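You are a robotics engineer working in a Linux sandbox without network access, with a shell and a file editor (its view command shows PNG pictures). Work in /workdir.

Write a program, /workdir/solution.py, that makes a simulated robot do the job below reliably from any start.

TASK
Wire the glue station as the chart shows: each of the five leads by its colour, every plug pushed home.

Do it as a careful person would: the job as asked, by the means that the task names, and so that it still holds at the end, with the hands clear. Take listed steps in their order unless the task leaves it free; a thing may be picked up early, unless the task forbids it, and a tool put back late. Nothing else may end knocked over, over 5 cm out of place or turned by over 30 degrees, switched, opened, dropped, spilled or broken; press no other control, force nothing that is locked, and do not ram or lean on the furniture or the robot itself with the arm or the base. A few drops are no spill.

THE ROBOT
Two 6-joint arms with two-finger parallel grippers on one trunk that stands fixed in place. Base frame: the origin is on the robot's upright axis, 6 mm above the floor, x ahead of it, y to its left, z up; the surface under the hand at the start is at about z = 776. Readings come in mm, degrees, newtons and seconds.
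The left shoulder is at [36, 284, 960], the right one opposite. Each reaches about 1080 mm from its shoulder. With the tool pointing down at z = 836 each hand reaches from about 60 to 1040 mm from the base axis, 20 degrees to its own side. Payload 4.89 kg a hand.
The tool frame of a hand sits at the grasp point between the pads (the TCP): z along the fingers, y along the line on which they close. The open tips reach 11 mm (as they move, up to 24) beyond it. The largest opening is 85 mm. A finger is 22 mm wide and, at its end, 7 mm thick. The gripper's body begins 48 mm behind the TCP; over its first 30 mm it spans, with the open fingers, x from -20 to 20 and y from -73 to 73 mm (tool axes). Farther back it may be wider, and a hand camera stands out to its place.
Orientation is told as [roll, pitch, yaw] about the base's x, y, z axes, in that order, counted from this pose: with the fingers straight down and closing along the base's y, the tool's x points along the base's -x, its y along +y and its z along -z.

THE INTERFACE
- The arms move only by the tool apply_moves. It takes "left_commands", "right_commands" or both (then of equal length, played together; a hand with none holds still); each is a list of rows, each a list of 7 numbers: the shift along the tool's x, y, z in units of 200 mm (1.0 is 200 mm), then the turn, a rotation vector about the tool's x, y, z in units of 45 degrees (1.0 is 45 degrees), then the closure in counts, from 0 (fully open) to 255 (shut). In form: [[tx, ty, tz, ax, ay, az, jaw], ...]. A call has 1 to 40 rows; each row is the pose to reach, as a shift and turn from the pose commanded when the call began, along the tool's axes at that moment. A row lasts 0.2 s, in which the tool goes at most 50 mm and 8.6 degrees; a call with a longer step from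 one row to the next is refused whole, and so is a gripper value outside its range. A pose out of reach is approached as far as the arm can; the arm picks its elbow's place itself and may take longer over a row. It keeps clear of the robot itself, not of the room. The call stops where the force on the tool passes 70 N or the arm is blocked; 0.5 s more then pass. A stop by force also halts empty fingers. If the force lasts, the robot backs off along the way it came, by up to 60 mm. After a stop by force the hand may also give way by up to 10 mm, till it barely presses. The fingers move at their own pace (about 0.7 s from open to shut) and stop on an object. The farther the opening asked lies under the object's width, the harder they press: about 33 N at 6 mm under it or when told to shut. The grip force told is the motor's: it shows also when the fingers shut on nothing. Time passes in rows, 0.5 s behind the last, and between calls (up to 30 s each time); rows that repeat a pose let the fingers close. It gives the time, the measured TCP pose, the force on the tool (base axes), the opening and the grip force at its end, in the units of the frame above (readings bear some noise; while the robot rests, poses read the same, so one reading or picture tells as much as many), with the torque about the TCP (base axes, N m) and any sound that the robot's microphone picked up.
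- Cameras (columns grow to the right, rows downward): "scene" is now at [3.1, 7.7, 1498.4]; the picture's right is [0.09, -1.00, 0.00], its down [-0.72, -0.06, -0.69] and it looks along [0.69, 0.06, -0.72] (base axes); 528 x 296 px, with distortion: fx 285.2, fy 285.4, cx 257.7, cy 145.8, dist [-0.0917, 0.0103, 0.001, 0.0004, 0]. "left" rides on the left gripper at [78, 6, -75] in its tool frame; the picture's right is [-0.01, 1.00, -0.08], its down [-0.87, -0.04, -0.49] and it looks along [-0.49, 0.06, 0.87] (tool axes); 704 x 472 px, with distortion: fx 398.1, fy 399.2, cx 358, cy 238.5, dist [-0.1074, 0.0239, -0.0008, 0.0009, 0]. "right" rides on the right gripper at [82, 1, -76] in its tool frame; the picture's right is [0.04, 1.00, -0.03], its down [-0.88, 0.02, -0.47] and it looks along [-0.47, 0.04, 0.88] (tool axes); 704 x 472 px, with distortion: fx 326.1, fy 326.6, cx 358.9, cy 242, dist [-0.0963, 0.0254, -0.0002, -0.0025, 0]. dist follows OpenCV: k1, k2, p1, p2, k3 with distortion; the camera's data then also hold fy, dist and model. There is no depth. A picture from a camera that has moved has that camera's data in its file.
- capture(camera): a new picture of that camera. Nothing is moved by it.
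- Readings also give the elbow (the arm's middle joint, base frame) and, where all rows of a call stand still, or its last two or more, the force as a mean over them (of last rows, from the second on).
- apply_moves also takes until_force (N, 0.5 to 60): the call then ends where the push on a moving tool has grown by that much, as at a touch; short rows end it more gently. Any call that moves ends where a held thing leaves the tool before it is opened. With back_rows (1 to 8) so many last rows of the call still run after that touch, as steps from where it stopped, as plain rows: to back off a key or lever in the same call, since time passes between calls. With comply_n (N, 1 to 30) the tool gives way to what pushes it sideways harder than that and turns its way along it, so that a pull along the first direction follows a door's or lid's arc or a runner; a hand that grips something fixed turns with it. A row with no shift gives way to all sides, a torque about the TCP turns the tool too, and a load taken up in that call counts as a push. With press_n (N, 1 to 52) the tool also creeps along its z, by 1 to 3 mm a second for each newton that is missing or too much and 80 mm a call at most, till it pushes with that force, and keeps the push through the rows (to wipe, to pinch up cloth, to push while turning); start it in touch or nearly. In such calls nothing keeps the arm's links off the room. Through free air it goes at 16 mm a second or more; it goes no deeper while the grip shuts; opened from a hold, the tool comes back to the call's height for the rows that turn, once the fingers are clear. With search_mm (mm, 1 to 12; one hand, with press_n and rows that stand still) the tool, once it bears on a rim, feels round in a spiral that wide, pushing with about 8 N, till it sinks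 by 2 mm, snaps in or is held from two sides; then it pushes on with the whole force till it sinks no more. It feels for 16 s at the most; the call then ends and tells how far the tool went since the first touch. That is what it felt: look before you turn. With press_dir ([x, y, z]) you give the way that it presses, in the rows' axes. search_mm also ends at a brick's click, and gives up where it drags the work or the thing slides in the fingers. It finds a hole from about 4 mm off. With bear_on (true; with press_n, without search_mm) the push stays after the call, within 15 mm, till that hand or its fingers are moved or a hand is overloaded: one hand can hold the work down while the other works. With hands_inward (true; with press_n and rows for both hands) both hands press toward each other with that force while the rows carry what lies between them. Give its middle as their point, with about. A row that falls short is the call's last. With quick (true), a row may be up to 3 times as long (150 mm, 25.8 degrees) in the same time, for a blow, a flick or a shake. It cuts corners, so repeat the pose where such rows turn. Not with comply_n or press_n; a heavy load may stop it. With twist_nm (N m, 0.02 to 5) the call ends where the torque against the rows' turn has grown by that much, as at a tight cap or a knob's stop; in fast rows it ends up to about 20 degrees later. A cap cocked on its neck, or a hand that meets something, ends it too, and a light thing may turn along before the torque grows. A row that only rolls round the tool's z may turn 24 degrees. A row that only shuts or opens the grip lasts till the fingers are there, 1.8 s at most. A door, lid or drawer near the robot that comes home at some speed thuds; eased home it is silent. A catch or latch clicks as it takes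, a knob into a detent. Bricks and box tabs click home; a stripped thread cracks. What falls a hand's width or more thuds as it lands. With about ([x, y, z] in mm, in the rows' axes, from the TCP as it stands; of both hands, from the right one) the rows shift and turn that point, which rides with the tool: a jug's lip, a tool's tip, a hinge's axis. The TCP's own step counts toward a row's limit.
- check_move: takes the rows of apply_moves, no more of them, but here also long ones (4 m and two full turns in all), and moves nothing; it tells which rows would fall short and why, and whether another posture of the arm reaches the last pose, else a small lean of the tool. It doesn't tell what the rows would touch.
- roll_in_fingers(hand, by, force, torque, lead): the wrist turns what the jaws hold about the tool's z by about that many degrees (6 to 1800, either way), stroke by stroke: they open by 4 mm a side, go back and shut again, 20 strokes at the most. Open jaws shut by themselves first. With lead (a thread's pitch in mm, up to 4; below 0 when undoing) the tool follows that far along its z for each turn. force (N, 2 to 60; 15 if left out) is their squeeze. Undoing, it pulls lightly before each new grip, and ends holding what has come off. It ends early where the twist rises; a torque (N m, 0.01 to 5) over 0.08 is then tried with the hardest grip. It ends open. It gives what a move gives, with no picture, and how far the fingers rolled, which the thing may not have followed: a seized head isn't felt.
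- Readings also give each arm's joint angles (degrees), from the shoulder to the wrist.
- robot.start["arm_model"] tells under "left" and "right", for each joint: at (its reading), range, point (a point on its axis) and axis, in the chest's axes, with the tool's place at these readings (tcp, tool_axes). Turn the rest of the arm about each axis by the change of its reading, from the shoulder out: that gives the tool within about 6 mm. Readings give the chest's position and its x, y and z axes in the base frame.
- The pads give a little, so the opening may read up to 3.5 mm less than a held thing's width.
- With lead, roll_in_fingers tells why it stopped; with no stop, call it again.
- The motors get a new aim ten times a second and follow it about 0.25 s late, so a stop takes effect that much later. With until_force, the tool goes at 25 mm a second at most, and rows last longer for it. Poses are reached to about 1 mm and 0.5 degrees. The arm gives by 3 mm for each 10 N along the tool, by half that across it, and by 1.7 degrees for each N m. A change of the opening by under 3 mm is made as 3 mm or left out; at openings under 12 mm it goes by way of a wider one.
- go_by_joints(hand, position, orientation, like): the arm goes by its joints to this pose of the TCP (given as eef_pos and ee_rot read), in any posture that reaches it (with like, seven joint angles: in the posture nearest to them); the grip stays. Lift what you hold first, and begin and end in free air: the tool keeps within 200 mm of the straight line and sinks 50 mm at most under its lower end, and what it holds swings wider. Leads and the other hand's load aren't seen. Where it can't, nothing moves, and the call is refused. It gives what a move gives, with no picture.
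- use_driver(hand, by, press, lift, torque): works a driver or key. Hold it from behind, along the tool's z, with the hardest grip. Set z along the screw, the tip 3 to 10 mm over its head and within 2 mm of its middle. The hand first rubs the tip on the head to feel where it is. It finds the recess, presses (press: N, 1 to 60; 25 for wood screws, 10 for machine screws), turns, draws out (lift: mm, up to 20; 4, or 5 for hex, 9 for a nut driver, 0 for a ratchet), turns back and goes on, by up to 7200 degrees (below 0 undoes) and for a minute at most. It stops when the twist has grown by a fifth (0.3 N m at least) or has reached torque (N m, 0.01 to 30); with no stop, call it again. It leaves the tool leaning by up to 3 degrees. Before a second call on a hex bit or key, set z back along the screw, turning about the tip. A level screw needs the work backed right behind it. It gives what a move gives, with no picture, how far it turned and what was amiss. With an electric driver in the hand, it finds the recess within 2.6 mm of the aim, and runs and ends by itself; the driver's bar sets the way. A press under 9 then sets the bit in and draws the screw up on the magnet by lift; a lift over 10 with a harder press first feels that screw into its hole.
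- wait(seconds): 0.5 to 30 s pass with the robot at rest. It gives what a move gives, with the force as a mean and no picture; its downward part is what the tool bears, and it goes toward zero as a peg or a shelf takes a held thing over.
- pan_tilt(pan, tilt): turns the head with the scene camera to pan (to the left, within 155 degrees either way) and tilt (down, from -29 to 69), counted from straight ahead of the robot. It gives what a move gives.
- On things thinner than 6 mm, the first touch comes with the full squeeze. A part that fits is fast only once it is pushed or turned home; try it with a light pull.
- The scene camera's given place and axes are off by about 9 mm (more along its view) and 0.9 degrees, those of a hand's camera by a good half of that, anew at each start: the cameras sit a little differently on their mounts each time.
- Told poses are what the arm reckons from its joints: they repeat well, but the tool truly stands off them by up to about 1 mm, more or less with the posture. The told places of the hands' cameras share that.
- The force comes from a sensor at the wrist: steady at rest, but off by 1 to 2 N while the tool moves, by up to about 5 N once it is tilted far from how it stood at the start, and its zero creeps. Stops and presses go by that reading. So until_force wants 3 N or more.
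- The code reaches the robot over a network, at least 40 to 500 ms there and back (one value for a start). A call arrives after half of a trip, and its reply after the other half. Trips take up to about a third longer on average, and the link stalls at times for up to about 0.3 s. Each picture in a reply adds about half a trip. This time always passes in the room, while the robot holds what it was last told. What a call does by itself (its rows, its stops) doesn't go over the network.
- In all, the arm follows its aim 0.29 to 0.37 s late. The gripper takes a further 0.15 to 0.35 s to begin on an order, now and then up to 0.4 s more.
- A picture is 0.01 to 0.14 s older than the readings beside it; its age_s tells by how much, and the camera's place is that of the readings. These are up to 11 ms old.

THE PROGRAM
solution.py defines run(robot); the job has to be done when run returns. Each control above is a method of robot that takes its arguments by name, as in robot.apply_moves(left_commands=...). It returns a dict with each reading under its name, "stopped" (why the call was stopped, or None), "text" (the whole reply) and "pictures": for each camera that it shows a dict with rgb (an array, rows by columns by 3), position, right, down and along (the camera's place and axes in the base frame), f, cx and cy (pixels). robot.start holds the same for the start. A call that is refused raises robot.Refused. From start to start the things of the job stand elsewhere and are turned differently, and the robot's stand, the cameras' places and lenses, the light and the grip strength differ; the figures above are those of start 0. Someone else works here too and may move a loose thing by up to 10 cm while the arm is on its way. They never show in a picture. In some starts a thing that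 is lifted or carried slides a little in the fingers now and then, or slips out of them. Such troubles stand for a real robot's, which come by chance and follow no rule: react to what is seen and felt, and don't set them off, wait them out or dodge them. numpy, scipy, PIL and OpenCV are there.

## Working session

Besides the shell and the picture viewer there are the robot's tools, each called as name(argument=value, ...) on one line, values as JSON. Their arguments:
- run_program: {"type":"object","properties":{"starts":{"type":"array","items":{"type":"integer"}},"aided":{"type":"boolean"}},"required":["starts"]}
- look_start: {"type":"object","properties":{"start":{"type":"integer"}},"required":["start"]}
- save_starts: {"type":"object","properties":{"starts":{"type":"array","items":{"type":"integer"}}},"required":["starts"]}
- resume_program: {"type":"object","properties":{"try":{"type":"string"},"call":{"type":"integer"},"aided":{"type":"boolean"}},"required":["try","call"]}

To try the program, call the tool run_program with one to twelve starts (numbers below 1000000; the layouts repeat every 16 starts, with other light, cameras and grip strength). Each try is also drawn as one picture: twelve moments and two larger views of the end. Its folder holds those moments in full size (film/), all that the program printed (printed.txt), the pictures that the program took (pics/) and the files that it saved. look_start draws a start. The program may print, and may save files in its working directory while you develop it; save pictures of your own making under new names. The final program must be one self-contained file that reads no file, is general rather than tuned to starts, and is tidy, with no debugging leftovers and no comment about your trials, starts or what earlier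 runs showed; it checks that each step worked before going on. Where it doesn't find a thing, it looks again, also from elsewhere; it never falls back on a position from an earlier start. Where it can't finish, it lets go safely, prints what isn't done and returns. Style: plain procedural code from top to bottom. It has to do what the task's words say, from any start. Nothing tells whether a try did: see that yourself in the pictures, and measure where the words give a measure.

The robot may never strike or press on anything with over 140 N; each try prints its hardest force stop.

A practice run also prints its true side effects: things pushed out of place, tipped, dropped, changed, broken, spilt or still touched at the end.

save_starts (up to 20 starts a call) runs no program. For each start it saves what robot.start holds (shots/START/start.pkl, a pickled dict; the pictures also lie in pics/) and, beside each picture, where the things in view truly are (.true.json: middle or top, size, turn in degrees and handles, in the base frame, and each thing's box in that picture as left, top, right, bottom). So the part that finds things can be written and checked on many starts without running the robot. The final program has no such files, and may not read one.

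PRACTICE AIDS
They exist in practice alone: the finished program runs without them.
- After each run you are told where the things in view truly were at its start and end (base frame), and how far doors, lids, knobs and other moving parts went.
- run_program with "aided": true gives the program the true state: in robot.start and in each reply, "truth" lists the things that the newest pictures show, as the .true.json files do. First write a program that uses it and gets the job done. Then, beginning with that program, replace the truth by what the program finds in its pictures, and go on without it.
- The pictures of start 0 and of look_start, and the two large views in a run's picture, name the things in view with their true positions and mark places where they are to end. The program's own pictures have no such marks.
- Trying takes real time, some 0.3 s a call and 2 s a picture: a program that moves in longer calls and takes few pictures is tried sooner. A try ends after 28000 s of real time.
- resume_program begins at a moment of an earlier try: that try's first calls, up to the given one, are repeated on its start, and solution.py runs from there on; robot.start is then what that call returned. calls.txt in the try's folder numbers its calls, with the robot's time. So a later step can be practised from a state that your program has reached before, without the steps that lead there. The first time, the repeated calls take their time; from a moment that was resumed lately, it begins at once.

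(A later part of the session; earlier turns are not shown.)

run_program(starts=[0,1,2,3,5,11,15], aided=true)

```text
start 0: the program ran to its end; ended at 648 s after 412 calls; force stops 0; side effects: none; picture: runs/013_start0/film.png
truly, at the start (base frame, mm): black lead middle [601.0, 361.0, 779.0]; black plug middle [627.0, 226.0, 783.0], turned -30.0 degrees; black plug middle [694.0, 217.0, 782.0], turned 70.0 degrees; yellow lead middle [779.0, -284.0, 779.0]; yellow plug middle [750.0, -138.0, 782.0], turned 44.0 degrees; yellow plug middle [787.0, -118.0, 782.0], turned 26.0 degrees; red lead middle [604.0, 164.0, 779.0]; red plug middle [638.0, -11.0, 782.0], turned 7.0 degrees; red plug middle [700.0, 28.0, 782.0], turned -19.0 degrees; blue lead middle [615.0, -285.0, 779.0]; blue plug middle [610.0, -107.0, 782.0], turned -156.0 degrees; blue plug middle [644.0, -133.0, 782.0], turned -60.0 degrees; green lead middle [520.0, -127.0, 779.0]; green plug middle [498.0, 34.0, 782.0], turned 152.0 degrees; green plug middle [537.0, 24.0, 782.0], turned -32.0 degrees; bench cleaner bottle trigger middle [1002.0, -412.0, 966.0], turned to -0.0 degrees (shut 0.0, open 20.0)
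truly, at the end (base frame, mm): black lead middle [690.0, 215.0, 796.0]; black plug middle [811.0, 39.0, 816.0], turned 147.0 degrees; black plug middle [835.0, 379.0, 816.0], turned -116.0 degrees; yellow lead middle [703.0, 137.0, 792.0]; yellow plug middle [826.0, 221.0, 816.0], turned -93.0 degrees; yellow plug middle [817.0, 83.0, 816.0], turned -86.0 degrees; red lead middle [644.0, -130.0, 793.0]; red plug middle [804.0, -222.0, 816.0], turned 81.0 degrees; red plug middle [812.0, -95.0, 816.0], turned -111.0 degrees; blue lead middle [667.0, -162.0, 791.0]; blue plug middle [819.0, -6.0, 816.0], turned -22.0 degrees; blue plug middle [796.0, -344.0, 816.0], turned -35.0 degrees; green lead middle [684.0, -246.0, 793.0]; green plug middle [805.0, -50.0, 816.0], turned 74.0 degrees; green plug middle [777.0, -464.0, 816.0], turned -38.0 degrees
truly, parts that move: bench cleaner bottle trigger turns from 0 (shut) to 20 (open) degrees: -0 at the start, -0 to -0 on the way, -0 at the end

start 1: the program ran to its end; ended at 997 s after 564 calls; force stops 2, the hardest at 114 N; side effects: none; picture: runs/013_start1/film.png
truly, at the start (base frame, mm): black lead middle [617.0, 129.0, 700.0]; black plug middle [654.0, -13.0, 704.0], turned -174.0 degrees; black plug middle [670.0, 3.0, 704.0], turned 164.0 degrees; yellow lead middle [795.0, -161.0, 700.0]; yellow plug middle [761.0, -28.0, 704.0], turned -136.0 degrees; yellow plug middle [774.0, -13.0, 704.0], turned 160.0 degrees; red lead middle [619.0, 248.0, 701.0]; red plug middle [714.0, 145.0, 704.0], turned -160.0 degrees; red plug middle [736.0, 138.0, 704.0], turned -52.0 degrees; blue lead middle [628.0, -244.0, 702.0]; blue plug middle [662.0, -121.0, 704.0], turned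 -21.0 degrees; blue plug middle [705.0, -94.0, 704.0], turned -2.0 degrees; green lead middle [713.0, -345.0, 700.0]; green plug middle [613.0, -272.0, 704.0], turned -5.0 degrees; green plug middle [652.0, -227.0, 704.0], turned -168.0 degrees
truly, at the end (base frame, mm): black lead middle [731.0, 226.0, 733.0]; black plug middle [826.0, 55.0, 737.0], turned 127.0 degrees; black plug middle [809.0, 353.0, 737.0], turned -87.0 degrees; yellow lead middle [719.0, 93.0, 716.0]; yellow plug middle [826.0, 97.0, 737.0], turned 62.0 degrees; yellow plug middle [819.0, 212.0, 737.0], turned -85.0 degrees; red lead middle [727.0, -75.0, 722.0]; red plug middle [850.0, -181.0, 737.0], turned 45.0 degrees; red plug middle [844.0, -75.0, 737.0], turned -33.0 degrees; blue lead middle [716.0, -141.0, 714.0]; blue plug middle [839.0, 11.0, 737.0], turned 3.0 degrees; blue plug middle [855.0, -289.0, 737.0], turned 63.0 degrees; green lead middle [752.0, -221.0, 717.0]; green plug middle [831.0, -33.0, 737.0], turned 72.0 degrees; green plug middle [853.0, -398.0, 737.0], turned 122.0 degrees
truly, parts that move: bench cleaner bottle trigger turns from 0 (shut) to 20 (open) degrees: -0 at the start, -0 to -0 on the way, -0 at the end

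start 2: the program ran to its end; ended at 983 s after 653 calls; force stops 0; side effects: none; picture: runs/013_start2/film.png
truly, at the start (base frame, mm): black lead middle [579.0, 205.0, 706.0]; black plug middle [547.0, 73.0, 710.0], turned -126.0 degrees; black plug middle [659.0, 67.0, 710.0], turned -154.0 degrees; yellow lead middle [748.0, -393.0, 707.0]; yellow plug middle [727.0, -258.0, 710.0], turned 52.0 degrees; yellow plug middle [761.0, -241.0, 710.0], turned 26.0 degrees; red lead middle [721.0, 14.0, 706.0]; red plug middle [709.0, -141.0, 710.0], turned 15.0 degrees; red plug middle [769.0, -137.0, 710.0], turned -42.0 degrees; blue lead middle [692.0, -299.0, 706.0]; blue plug middle [639.0, -149.0, 710.0], turned -96.0 degrees; blue plug middle [676.0, -140.0, 710.0], turned -66.0 degrees; green lead middle [483.0, -480.0, 706.0]; green plug middle [470.0, -335.0, 710.0], turned -48.0 degrees; green plug middle [553.0, -346.0, 710.0], turned 14.0 degrees
truly, at the end (base frame, mm): black lead middle [676.0, 40.0, 722.0]; black plug middle [775.0, -126.0, 743.0], turned -24.0 degrees; black plug middle [811.0, 182.0, 742.0], turned -123.0 degrees; yellow lead middle [650.0, -30.0, 719.0]; yellow plug middle [795.0, 39.0, 742.0], turned 54.0 degrees; yellow plug middle [782.0, -82.0, 742.0], turned 1.0 degrees; red lead middle [691.0, -218.0, 717.0]; red plug middle [725.0, -365.0, 710.0], turned 70.0 degrees; red plug middle [777.0, -249.0, 742.0], turned -97.0 degrees; blue lead middle [536.0, -163.0, 672.0]; blue plug middle [786.0, -166.0, 742.0], turned -135.0 degrees; blue plug middle [435.0, -162.0, 459.0], turned 113.0 degrees; green lead middle [648.0, -381.0, 718.0]; green plug middle [770.0, -206.0, 742.0], turned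 -38.0 degrees; green plug middle [730.0, -577.0, 742.0], turned -16.0 degrees
Not done: the yellow plug in toy counter did not snap home.
Not done: the yellow plug in COUNT did not snap home.
Not done: the blue lead is not plugged into turntable.
Not done: the red plug in glue valve did not snap home.
Not done: the black plug in POWER did not snap home.

start 3: the program ran to its end; ended at 1142 s after 696 calls; force stops 1, the hardest at 92 N; side effects: none; picture: runs/013_start3/film.png
truly, at the start (base frame, mm): black lead middle [637.0, 69.0, 768.0]; black plug middle [633.0, -98.0, 770.0], turned -104.0 degrees; black plug middle [682.0, -38.0, 770.0], turned 67.0 degrees; yellow lead middle [722.0, -419.0, 768.0]; yellow plug middle [697.0, -227.0, 770.0], turned -91.0 degrees; yellow plug middle [778.0, -317.0, 770.0], turned -142.0 degrees; red lead middle [789.0, 189.0, 767.0]; red plug middle [805.0, 7.0, 770.0], turned 16.0 degrees; red plug middle [827.0, 43.0, 770.0], turned -22.0 degrees; blue lead middle [727.0, -288.0, 767.0]; blue plug middle [777.0, -151.0, 770.0], turned -163.0 degrees; blue plug middle [819.0, -147.0, 770.0], turned 6.0 degrees; green lead middle [501.0, -412.0, 750.0]; green plug middle [559.0, -281.0, 770.0], turned -61.0 degrees; green plug middle [626.0, -299.0, 770.0], turned -53.0 degrees
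truly, at the end (base frame, mm): black lead middle [749.0, 72.0, 779.0]; black plug middle [863.0, -100.0, 803.0], turned 72.0 degrees; black plug middle [889.0, 237.0, 802.0], turned 124.0 degrees; yellow lead middle [786.0, -84.0, 787.0]; yellow plug middle [882.0, 81.0, 802.0], turned -92.0 degrees; yellow plug middle [873.0, -56.0, 802.0], turned 68.0 degrees; red lead middle [742.0, -212.0, 789.0]; red plug middle [853.0, -353.0, 802.0], turned 73.0 degrees; red plug middle [872.0, -226.0, 803.0], turned -93.0 degrees; blue lead middle [749.0, -293.0, 782.0]; blue plug middle [856.0, -473.0, 802.0], turned 109.0 degrees; blue plug middle [877.0, -142.0, 802.0], turned 87.0 degrees; green lead middle [737.0, -389.0, 776.0]; green plug middle [859.0, -184.0, 801.0], turned 0.0 degrees; green plug middle [833.0, -594.0, 800.0], turned -88.0 degrees
truly, parts that move: bench cleaner bottle trigger turns from 0 (shut) to 20 (open) degrees: -0 at the start, -0 to -0 on the way, -0 at the end
Not done: the blue lead is not plugged into turntable.
Not done: the green plug in LAMP did not snap home.
Not done: the green lead is not plugged into curing lamp.
Not done: the red lead is not plugged into glue valve.
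Not done: the black plug in POWER did not snap home.

start 5: the program ran to its end; ended at 1159 s after 581 calls; force stops 0; side effects: none; picture: runs/013_start5/film.png
truly, at the start (base frame, mm): black lead middle [619.0, 149.0, 708.0]; black plug middle [514.0, 76.0, 711.0], turned 179.0 degrees; black plug middle [566.0, -12.0, 711.0], turned 8.0 degrees; yellow lead middle [752.0, -289.0, 706.0]; yellow plug middle [736.0, -120.0, 711.0], turned -133.0 degrees; yellow plug middle [730.0, -205.0, 711.0], turned -115.0 degrees; red lead middle [700.0, 175.0, 707.0]; red plug middle [658.0, 36.0, 711.0], turned -142.0 degrees; red plug middle [779.0, 20.0, 711.0], turned -128.0 degrees; blue lead middle [646.0, -256.0, 707.0]; blue plug middle [590.0, -93.0, 711.0], turned -153.0 degrees; blue plug middle [699.0, -105.0, 711.0], turned 0.0 degrees; green lead middle [566.0, -300.0, 707.0]; green plug middle [519.0, -184.0, 711.0], turned -30.0 degrees; green plug middle [544.0, -146.0, 711.0], turned 43.0 degrees; bench cleaner bottle trigger middle [1014.0, -286.0, 878.0], turned to -0.0 degrees (shut 0.0, open 20.0)
truly, at the end (base frame, mm): black lead middle [641.0, 213.0, 728.0]; black plug middle [751.0, 379.0, 745.0], turned -55.0 degrees; black plug middle [777.0, 76.0, 745.0], turned 94.0 degrees; yellow lead middle [680.0, 242.0, 726.0]; yellow plug middle [765.0, 236.0, 746.0], turned -103.0 degrees; yellow plug middle [773.0, 122.0, 745.0], turned 166.0 degrees; red lead middle [558.0, 29.0, 692.0]; red plug middle [446.0, 80.0, 502.0], turned -136.0 degrees; red plug middle [800.0, -60.0, 746.0], turned -86.0 degrees; blue lead middle [673.0, -132.0, 720.0]; blue plug middle [793.0, 31.0, 746.0], turned 87.0 degrees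; blue plug middle [817.0, -277.0, 746.0], turned 7.0 degrees; green lead middle [690.0, -212.0, 722.0]; green plug middle [785.0, -16.0, 745.0], turned 21.0 degrees; green plug middle [811.0, -388.0, 745.0], turned 29.0 degrees
truly, parts that move: bench cleaner bottle trigger turns from 0 (shut) to 20 (open) degrees: -0 at the start, -0 to -0 on the way, -0 at the end
Not done: the yellow plug in toy counter did not snap home.
Not done: the yellow plug in COUNT did not snap home.
Not done: the green plug in curing lamp did not snap home.
Not done: the red lead is not plugged into glue valve.
Not done: the black plug in power supply did not snap home.

start 11: the program ran to its end; ended at 861 s after 473 calls; force stops 0; side effects: none; picture: runs/013_start11/film.png
truly, at the start (base frame, mm): black lead middle [519.0, 326.0, 761.0]; black plug middle [567.0, 162.0, 763.0], turned -81.0 degrees; black plug middle [576.0, 251.0, 763.0], turned 141.0 degrees; yellow lead middle [752.0, -90.0, 761.0]; yellow plug middle [704.0, 33.0, 763.0], turned 173.0 degrees; yellow plug middle [762.0, 91.0, 763.0], turned -168.0 degrees; red lead middle [631.0, 427.0, 759.0]; red plug middle [638.0, 249.0, 763.0], turned -93.0 degrees; red plug middle [711.0, 280.0, 763.0], turned -127.0 degrees; blue lead middle [665.0, -86.0, 760.0]; blue plug middle [601.0, 72.0, 763.0], turned -23.0 degrees; blue plug middle [669.0, 88.0, 763.0], turned -7.0 degrees; green lead middle [618.0, -167.0, 759.0]; green plug middle [504.0, -54.0, 763.0], turned 49.0 degrees; green plug middle [537.0, -30.0, 763.0], turned -145.0 degrees
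truly, at the end (base frame, mm): black lead middle [610.0, 361.0, 774.0]; black plug middle [757.0, 210.0, 795.0], turned 57.0 degrees; black plug middle [725.0, 540.0, 795.0], turned 97.0 degrees; yellow lead middle [656.0, 227.0, 777.0]; yellow plug middle [756.0, 252.0, 794.0], turned -85.0 degrees; yellow plug middle [744.0, 387.0, 794.0], turned -84.0 degrees; red lead middle [668.0, 96.0, 772.0]; red plug middle [794.0, -40.0, 795.0], turned -89.0 degrees; red plug middle [781.0, 86.0, 794.0], turned 130.0 degrees; blue lead middle [715.0, -5.0, 770.0]; blue plug middle [774.0, 169.0, 795.0], turned -85.0 degrees; blue plug middle [804.0, -157.0, 795.0], turned 97.0 degrees; green lead middle [683.0, -92.0, 779.0]; green plug middle [764.0, 126.0, 793.0], turned -35.0 degrees; green plug middle [805.0, -275.0, 795.0], turned -104.0 degrees
truly, parts that move: bench cleaner bottle trigger turns from 0 (shut) to 20 (open) degrees: -0 at the start, -0 to -0 on the way, -0 at the end
Not done: the green plug in LAMP did not snap home.

start 15: the program ran to its end; ended at 813 s after 501 calls; force stops 0; side effects: none; picture: runs/013_start15/film.png
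truly, at the start (base frame, mm): black lead middle [533.0, 189.0, 787.0]; black plug middle [634.0, 37.0, 791.0], turned -173.0 degrees; black plug middle [647.0, 101.0, 791.0], turned -5.0 degrees; yellow lead middle [673.0, -297.0, 787.0]; yellow plug middle [713.0, -148.0, 791.0], turned -154.0 degrees; yellow plug middle [759.0, -158.0, 791.0], turned 120.0 degrees; red lead middle [705.0, 218.0, 787.0]; red plug middle [714.0, 88.0, 791.0], turned -151.0 degrees; red plug middle [799.0, 54.0, 791.0], turned -31.0 degrees; blue lead middle [501.0, -304.0, 788.0]; blue plug middle [588.0, -147.0, 791.0], turned -29.0 degrees; blue plug middle [619.0, -177.0, 791.0], turned -51.0 degrees; green lead middle [406.0, -409.0, 774.0]; green plug middle [473.0, -260.0, 791.0], turned -42.0 degrees; green plug middle [509.0, -285.0, 791.0], turned -32.0 degrees
truly, at the end (base frame, mm): black lead middle [661.0, 141.0, 800.0]; black plug middle [784.0, -41.0, 825.0], turned 170.0 degrees; black plug middle [807.0, 304.0, 824.0], turned -179.0 degrees; yellow lead middle [694.0, 23.0, 802.0]; yellow plug middle [789.0, 3.0, 825.0], turned -76.0 degrees; yellow plug middle [799.0, 144.0, 825.0], turned -89.0 degrees; red lead middle [649.0, -233.0, 820.0]; red plug middle [786.0, -175.0, 825.0], turned -108.0 degrees; red plug middle [778.0, -305.0, 824.0], turned 86.0 degrees; blue lead middle [635.0, -248.0, 799.0]; blue plug middle [792.0, -86.0, 825.0], turned -71.0 degrees; blue plug middle [770.0, -428.0, 825.0], turned 67.0 degrees; green lead middle [649.0, -333.0, 801.0]; green plug middle [778.0, -130.0, 825.0], turned 56.0 degrees; green plug middle [750.0, -550.0, 825.0], turned -94.0 degrees
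truly, parts that move: bench cleaner bottle trigger turns from 0 (shut) to 20 (open) degrees: -0 at the start, -0 to -0 on the way, -0 at the end
```

```bash
cd /workdir && python summ.py 013
```

```text
Traceback (most recent call last):
  File "/workdir/summ.py", line 18, in <module>
    if abs(float(m[1]))+float(m[2])>0: cur.append(f'p{float(m[1]):.0f}/{float(m[2]):.0f}')
                 ~^^^
TypeError: 'NoneType' object is not subscriptable
```

```bash
cd /workdir && cat summ.py && ls runs | tail -20 && wc -l src/*.py
```

```text
import sys,re,glob
# one line per work step; flags unusual events
for r in [x for a in sys.argv[1:] for x in sorted(glob.glob(f'runs/{a}' + ('' if '_' in a else '_*')))]:
    out=[];cur=[];pic='';t='';g='';n=0
    for l in open(f'{r}/trace.txt'):
        m=re.search(r'#(\d+) t=(\S+)',l)
        if m: t=m[2];c=m[1]
        m=re.search(r' op ([\d.]+)(.*)',l)
        if m:
            op=m[1];rest=m[2]
            if 'HEARD' in rest and 'HEARD snap ' not in rest: cur.append(f'!{rest.split("HEARD")[1].split("stopped")[0].strip()}#{c}')
            if 'stopped' in rest and 'changed by as much' not in rest: cur.append(f'!{l.split()[2]}:{rest.split("):")[-1][1:48].replace("the force on the tool passed its limit at","F").replace("the held thing left the tool; the commanded","left")[:14]}#{c}')
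        m=re.search(r'pic (\d+) \w+ overview',l)
        if m: pic=m[1]
        if l.startswith('choose_grip'): m=re.search(r'kind:(\w+).*back:(\S+),.*draw:(\d+)',l);g=(m[1][0]+(m[2] if m[1]=='cable' else '')+('d' if m[3]!='0' else '')) if m else 'none'
        if l.startswith('measure_lie'):
            m=re.search(r'pitch:(\S+), raised:([\d.]+)',l)
            if abs(float(m[1]))+float(m[2])>0: cur.append(f'p{float(m[1]):.0f}/{float(m[2]):.0f}')
        if l.startswith('take'): cur.append(g+('-MISS' if 'None' in l else '' if 11.5<float(op)<13.7 else f'({op})'))
        if l.startswith('push ('): n+=1
        if l.startswith('push_shoulder'): n-=1;cur.append('sh' if 'True' in l else 'SH-FAIL')
        if l.startswith('plug_in'): cur.append((f'x{n} ' if n!=1 else '')+l.split(',')[2].strip()[:5]+('' if 'True' in l else '-FAIL'));n=0
        if l.startswith('PLUG'): col=l.split()[1][:3]
        if l.startswith('work_on'): out.append(f"{pic}{l[9]}.{col} "+' '.join(cur or ['UNSEEN']));cur=[]
        if l.startswith('check_sockets'): out.append('CHECK '+' '.join(f'{float(x):.0f}' for x in re.findall(r':(-?[\d.]+)',l)))
        if 'Error' in l: out.append(l.strip())
    print(r[5:],t,' | '.join(out+cur))
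008_start3
008_start4
008_start5
008_start6
008_start8
008_start9
009_start0
009_start3
009_start5
009_start9
010_start5
011_start0
012_start5
013_start0
013_start1
013_start11
013_start15
013_start2
013_start3
013_start5
   49 src/a_head.py
   89 src/b_geom.py
   71 src/c_arm.py
   91 src/d_move.py
  154 src/e_sockets.py
  182 src/f_plugs.py
  125 src/g_survey.py
  132 src/h_grip.py
  207 src/i_work.py
   17 src/y_job.py
  107 src/z_run.py
 1224 total
```

```bash
cd /workdir && cat src/a_head.py src/b_geom.py src/c_arm.py src/d_move.py
```

```text
"""Wires the glue station.

The hand cameras find the sockets and are calibrated on them. Each plug is then taken from
the table with the hand leaning back and pushed into its socket until it snaps home. A plug
that lies awkwardly is first laid down on a free spot.

Lengths are in mm and angles in degrees. A pose is (TCP position, yaw, tilt): yaw is the
heading of the side away from the camera, tilt how far the fingers lean towards that heading.
"""
import itertools

import cv2
import numpy as np
from scipy import ndimage
from scipy.optimize import least_squares
from scipy.spatial.transform import Rotation

UP = np.array([0.0, 0.0, 1.0])
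TOOL_DOWN = np.diag([-1.0, 1.0, -1.0])
SIDE = {"left": 1, "right": -1}
OTHER = {"left": "right", "right": "left"}
WIDE = 85.0
SHUT = 0.0
SOCKET_HEIGHT = 41.0
PLUG_RADIUS = 6.3

# For plugging in, the hand leans by this much and the plug's body ends this far ahead of the TCP.
WORK_TILT = 30.0
WORK_FRONT = 26.0

# The glue timer's sockets from left to right, and the devices on either side of it.
TIMER = ["COUNT", "POWER", "TABLE", "LAMP", "VALVE"]
DEVICES = {"left": ["power supply", "toy counter"], "right": ["glue valve", "turntable", "curing lamp"]}
DEVICE_TINT = {"power supply": (0.33, 0.33, 0.34), "toy counter": (0.50, 0.41, 0.09),
               "glue valve": (0.62, 0.18, 0.20), "turntable": (0.17, 0.29, 0.54),
               "curing lamp": (0.22, 0.52, 0.26)}

# The station's wiring chart: each lead's left and right socket.
WIRING = {"yellow": ("toy counter", "COUNT"), "blue": ("TABLE", "turntable"), "green": ("LAMP", "curing lamp"),
          "red": ("VALVE", "glue valve"), "black": ("power supply", "POWER")}

# Places from which to look over the bench: before the row, along it, yaw, tilt and distance.
OVERVIEWS = [(170, 0, 0, 5, 500), (130, 220, 0, 0, 440), (60, 40, -25, 0, 400), (230, 100, -15, 10, 480),
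             (120, 360, 10, 5, 420)]

# The leads' colours (hue, its spread, least saturation) and the lengths of their pins.
HUES = {"red": (-5, 27, 0.34), "yellow": (48, 26, 0.33), "green": (130, 48, 0.21), "blue": (222, 38, 0.28)}
PINS = {"black": 9.5, "yellow": 14.0, "red": 30.0, "blue": 30.0, "green": 9.5}


# ---------------------------------------------------------------- geometry

def heading(yaw):
    yaw = np.radians(yaw)
    return np.stack([np.cos(yaw), np.sin(yaw), 0 * yaw], -1)


def yaw_of(vector):
    return float(np.degrees(np.arctan2(vector[1], vector[0])))


def wrap(angle):
    return (angle + 180) % 360 - 180


def length(vector):
    return np.linalg.norm(vector, axis=-1)


def at_height(point, z):
    return np.array([point[0], point[1], z], float)


def tool_axes(yaw, tilt):
    return Rotation.from_euler("ZY", [yaw, -tilt], degrees=True).as_matrix() @ TOOL_DOWN


def make_view(picture, mount=np.zeros(6)):
    """A picture with its camera; mount is a shift and a turn that correct the camera's place."""
    view = {"rgb": np.asarray(picture["rgb"], np.float32),
            "place": np.array(picture["position"], float),
            "axes": np.array([picture["right"], picture["down"], picture["along"]], float).T,
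            "lens": np.array([[picture["f"], 0, picture["cx"]],
                              [0, picture.get("fy", picture["f"]), picture["cy"]], [0, 0, 1]]),
            "dist": np.array(picture.get("dist", np.zeros(5)), float)}
    view["grey"] = view["rgb"].mean(2)
    return remounted(view, mount)


def remounted(view, mount):
    turn = Rotation.from_rotvec(mount[3:], degrees=True).as_matrix()
    return dict(view, place=view["place"] + view["axes"] @ mount[:3], axes=view["axes"] @ turn)


def project(view, points):
    local = (points - view["place"]) @ view["axes"]
    depth = np.maximum(local[..., 2], 1.0)
    x, y = local[..., 0] / depth, local[..., 1] / depth
    k1, k2, p1, p2, k3 = view["dist"]
    r = np.minimum(x * x + y * y, 3.0)
    gain = 1 + r * (k1 + r * (k2 + r * k3))
    bent = np.stack([x * gain + 2 * p1 * x * y + p2 * (r + 2 * x * x),
                     y * gain + 2 * p2 * x * y + p1 * (r + 2 * y * y)], -1)
    return bent * np.diag(view["lens"])[:2] + view["lens"][:2, 2]


def rays(view, pixels):
    flat = cv2.undistortPoints(np.array(pixels, float).reshape(-1, 1, 2), view["lens"], view["dist"])
    return np.c_[flat.reshape(-1, 2), np.ones(len(flat))] @ view["axes"].T


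def sample(image, pixels):
    pixels = pixels.astype(np.float32)
    return cv2.remap(image, pixels[..., 0], pixels[..., 1], cv2.INTER_LINEAR,
                     borderMode=cv2.BORDER_REPLICATE)


def in_sight(view, points):
    """Which points lie in the picture, and not behind the open fingers."""
    pixels = project(view, points)
    seen = ((pixels > 1) & (pixels < np.array(view["grey"].shape[::-1]) - 2)).all(-1)
    tcp, axes = view["tool"]
    camera = (view["place"] - tcp) @ axes
    ray = (points - view["place"]) @ axes
    for x in (13, -13):
        hit = camera + ray * ((x - camera[0]) / np.minimum(ray[..., :1], -1e-6))
        y, z = abs(hit[..., 1]), hit[..., 2]
        seen &= (z > 14) | ((z > -30) & ((y < 37) | (y > 66 - z / 3)))
    return seen


def triangulate(places, directions):
    """The point nearest to all the lines, and its largest distance from one of them."""
    directions = np.array(directions) / length(np.array(directions))[:, None]
    across = np.eye(3) - directions[:, :, None] * directions[:, None, :]
    point = np.linalg.lstsq(across.sum(0), np.einsum("nij,nj->i", across, places), rcond=None)[0]
    return point, length(np.cross(point - np.array(places), directions)).max()


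# ---------------------------------------------------------------- what the arms can reach

def arm_chain(arm, angles):
    """The joints' points and axes and the tool's place and axes at these joint angles."""
    turns = Rotation.from_rotvec(arm["axis"] * (angles - arm["at"])[:, None], degrees=True).as_matrix()
    turn, shift, points, axes = np.eye(3), np.zeros(3), [], []
    for point, axis, own in zip(arm["point"], arm["axis"], turns):
        points.append(turn @ point + shift)
        axes.append(turn @ axis)
        turn, shift = turn @ own, shift + turn @ (point - own @ point)
    return np.array(points), np.array(axes), turn @ arm["tcp"] + shift, turn @ arm["tool_axes"].T


def arm_points(job, hand, pose):
    """Where the joints stand at this pose; None if the arm cannot take it with some reserve."""
    position, yaw, tilt = pose
    arm = job["arms"][hand]
    chest, goal = np.array(job["now"]["chest position"]), tool_axes(yaw, tilt)
    angles = arm["at"].copy()
    angles[-1] += (yaw - yaw_of(-arm["tool_axes"][0])) * arm["axis"][-1, 2]
    for _ in range(16):
        points, axes, tcp, tool = arm_chain(arm, angles)
        miss = np.r_[(position - chest - tcp) / 400, Rotation.from_matrix(goal @ tool.T).as_rotvec()]
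        if length(miss) < 0.002:
            free = np.minimum(angles - arm["range"][:, 0], arm["range"][:, 1] - angles)
            fine = (free >= [5, 5, -1, 12, 5, 5, 7]).all() and 25 < abs(angles[5]) < 155
            return points + chest if fine else None
        jacobian = np.c_[np.cross(axes, tcp - points) / 400, axes].T
        step = np.degrees(jacobian.T @ np.linalg.solve(jacobian @ jacobian.T + 1e-4 * np.eye(6), miss))
        angles += step * min(1, 25 / abs(step).max())
    return None


def hand_outline(pose, opening):
    """Points on the outside of the fingers, the gripper's body and the camera."""
    half = opening / 2
    slabs = [(-11, 11, half + 7, 24), (-8, 8, half + 14, 18), (-14, 14, half + 24, -25),
             (-19, 19, min(half + 38, 73), -45), (-19, 19, min(half + 52, 73), -65),
             (-58, 40, 25, -70), (-45, 45, 45, -100), (62, 102, 24, -62), (-45, 45, 45, -240)]
    local = [(x, side * y, z) for *ends, y, z in slabs for x in ends for side in (-1, 1)]
    return pose[0] + np.array(local) @ tool_axes(*pose[1:]).T


def row_place(job, points):
    """How far the points lie before the devices' fronts, and to the left of the timer's middle."""
    offset = points - job["middle"]
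    return -offset @ heading(job["yaw"]), offset @ heading(job["yaw"] + 90)


def row_point(job, before, along, z):
    return at_height(job["middle"] - before * heading(job["yaw"]) + along * heading(job["yaw"] + 90), z)


def room_for(job, hand, pose, opening):
    """Whether the hand reaches this pose and stays clear of the devices and the bench's ends."""
    outline = hand_outline(pose, opening)
    if (row_clearance(job, outline) < 3).any():
        return False
    points = arm_points(job, hand, pose)
    if points is None:
        return False
    return abs(row_place(job, np.r_[outline, points[4:]])[1]).max() < 680


def row_clearance(job, points):
    """How far the points stand in front of the devices, or above the low ones."""
    before, along = row_place(job, points)
    above = points[..., 2] - job["middle"][2] - np.where(along < -140, 240, 65)
    return np.minimum(np.maximum(before, above), before + 90)


# ---------------------------------------------------------------- moving

def call(job, control, **arguments):
    """Uses one of the robot's controls and keeps its readings."""
    reply = getattr(job["robot"], control)(**arguments)
    job["now"].update(reply)
    job["sounds"].append(str(reply.get("heard", "")))
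    return reply


def tool_now(job, hand):
    turn = Rotation.from_euler("xyz", job["now"][hand + "_ee_rot"], degrees=True)
    return np.array(job["now"][hand + "_eef_pos"], float), turn.as_matrix() @ TOOL_DOWN


def pose_now(job, hand):
    position, axes = tool_now(job, hand)
    yaw = job["aim"][hand][1] + wrap(yaw_of(axes[:, 1]) - 90 - job["aim"][hand][1])
    return position, yaw, float(np.degrees(np.arcsin(axes[:, 2] @ heading(yaw))))


def shifted(pose, shift):
    return (pose[0] + shift, *pose[1:])


def move(job, hand, poses, opening=None, step=45.0, rest=0, **options):
    """Goes through the poses in straight lines, by step mm a row; tells why it stopped short."""
    if opening is not None:
        job["jaw"][hand] = float(np.interp(opening, [0, 13.2, 52.4, 85], [255, 215, 100, 0]))
    track = [np.hstack(job["aim"][hand])]
    for pose in poses:
        change = np.hstack(pose) - track[-1]
        count = int(max(length(change[:3]) / step, length(change[3:]) / 8)) + 1
        track += list(np.linspace(track[-1], np.hstack(pose), count + 1)[1:])
    track += [track[-1]] * rest
    for first in range(0, len(track) - 1, 40):
        origin, axes = track[first][:3], tool_axes(*track[first][3:])
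        axes = Rotation.from_rotvec(job["lean"][hand] * heading(track[first][3])).as_matrix() @ axes
        rows = [np.r_[(point[:3] - origin) @ axes / 200,
                      Rotation.from_matrix(axes.T @ tool_axes(*point[3:])).as_rotvec(degrees=True) / 45,
                      job["jaw"][hand]].tolist() for point in track[first + 1:first + 41]]
        stopped = call(job, "apply_moves", **{hand + "_commands": rows}, **options)["stopped"]
        job["lean"][hand] = 0.0
        if stopped:
            break
    # Rows count from the commanded pose. After a stop that is about the measured one.
    job["aim"][hand] = (track[-1][:3], *track[-1][3:])
    trust = 1.0 if stopped else 0.4
    aim = track[-1] + trust * (np.hstack(pose_now(job, hand)) - track[-1])
    job["aim"][hand] = (aim[:3], *aim[3:])
    job["lean"][hand] = trust * np.arcsin(tool_now(job, hand)[1][2, 1])
    return stopped


def look(job, hand):
    view = make_view(call(job, "capture", camera=hand)["pictures"][hand], job["mount"][hand])
    view["tool"] = tool_now(job, hand)
    return view


def looking_pose(job, hand, target, yaw, tilt, distance):
    """The pose from which the camera sees the target this far away, clear of the fingers."""
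    place = job["camera"][hand]
    sight = np.array([11, 0, 85]) - place
    return target - tool_axes(yaw, tilt) @ (place + sight * distance / length(sight)), yaw, tilt


def outward_yaw(job, hand, point):
    return yaw_of(point - job["arms"][hand]["point"][0])


def park(job, hand):
    """Raises the open hand and draws it back to its own side."""
    rest = (np.array([380.0, SIDE[hand] * 340, 1120]), SIDE[hand] * -30.0, 12.0)
    now = job["aim"][hand]
    if length(now[0] - rest[0]) > 10:
        move(job, hand, [shifted(now, UP * np.clip(rest[0][2] - now[0][2] - 200, 0, 100)), rest], WIDE)


def travel(job, hand, pose, opening):
    """Takes the empty hand to a pose, over everything on the bench and with the other hand away."""
    park(job, OTHER[hand])
    safe = job["middle"][2] + 85
    ends = [shifted(end, -tool_axes(*end[1:])[:, 2] * max(safe - end[0][2], 0)) for end in (job["aim"][hand], pose)]
    way = [hand_outline((point[:3], *point[3:]), opening) for point in np.linspace(*map(np.hstack, ends), 12)]
    lack = -row_clearance(job, np.array(way[1:-1])).min()
    if lack > 0:
        ends[1:1] = [shifted(end, -(lack + 10) * heading(job["yaw"])) for end in ends]
    return move(job, hand, ends + [pose], opening, rest=1)
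```

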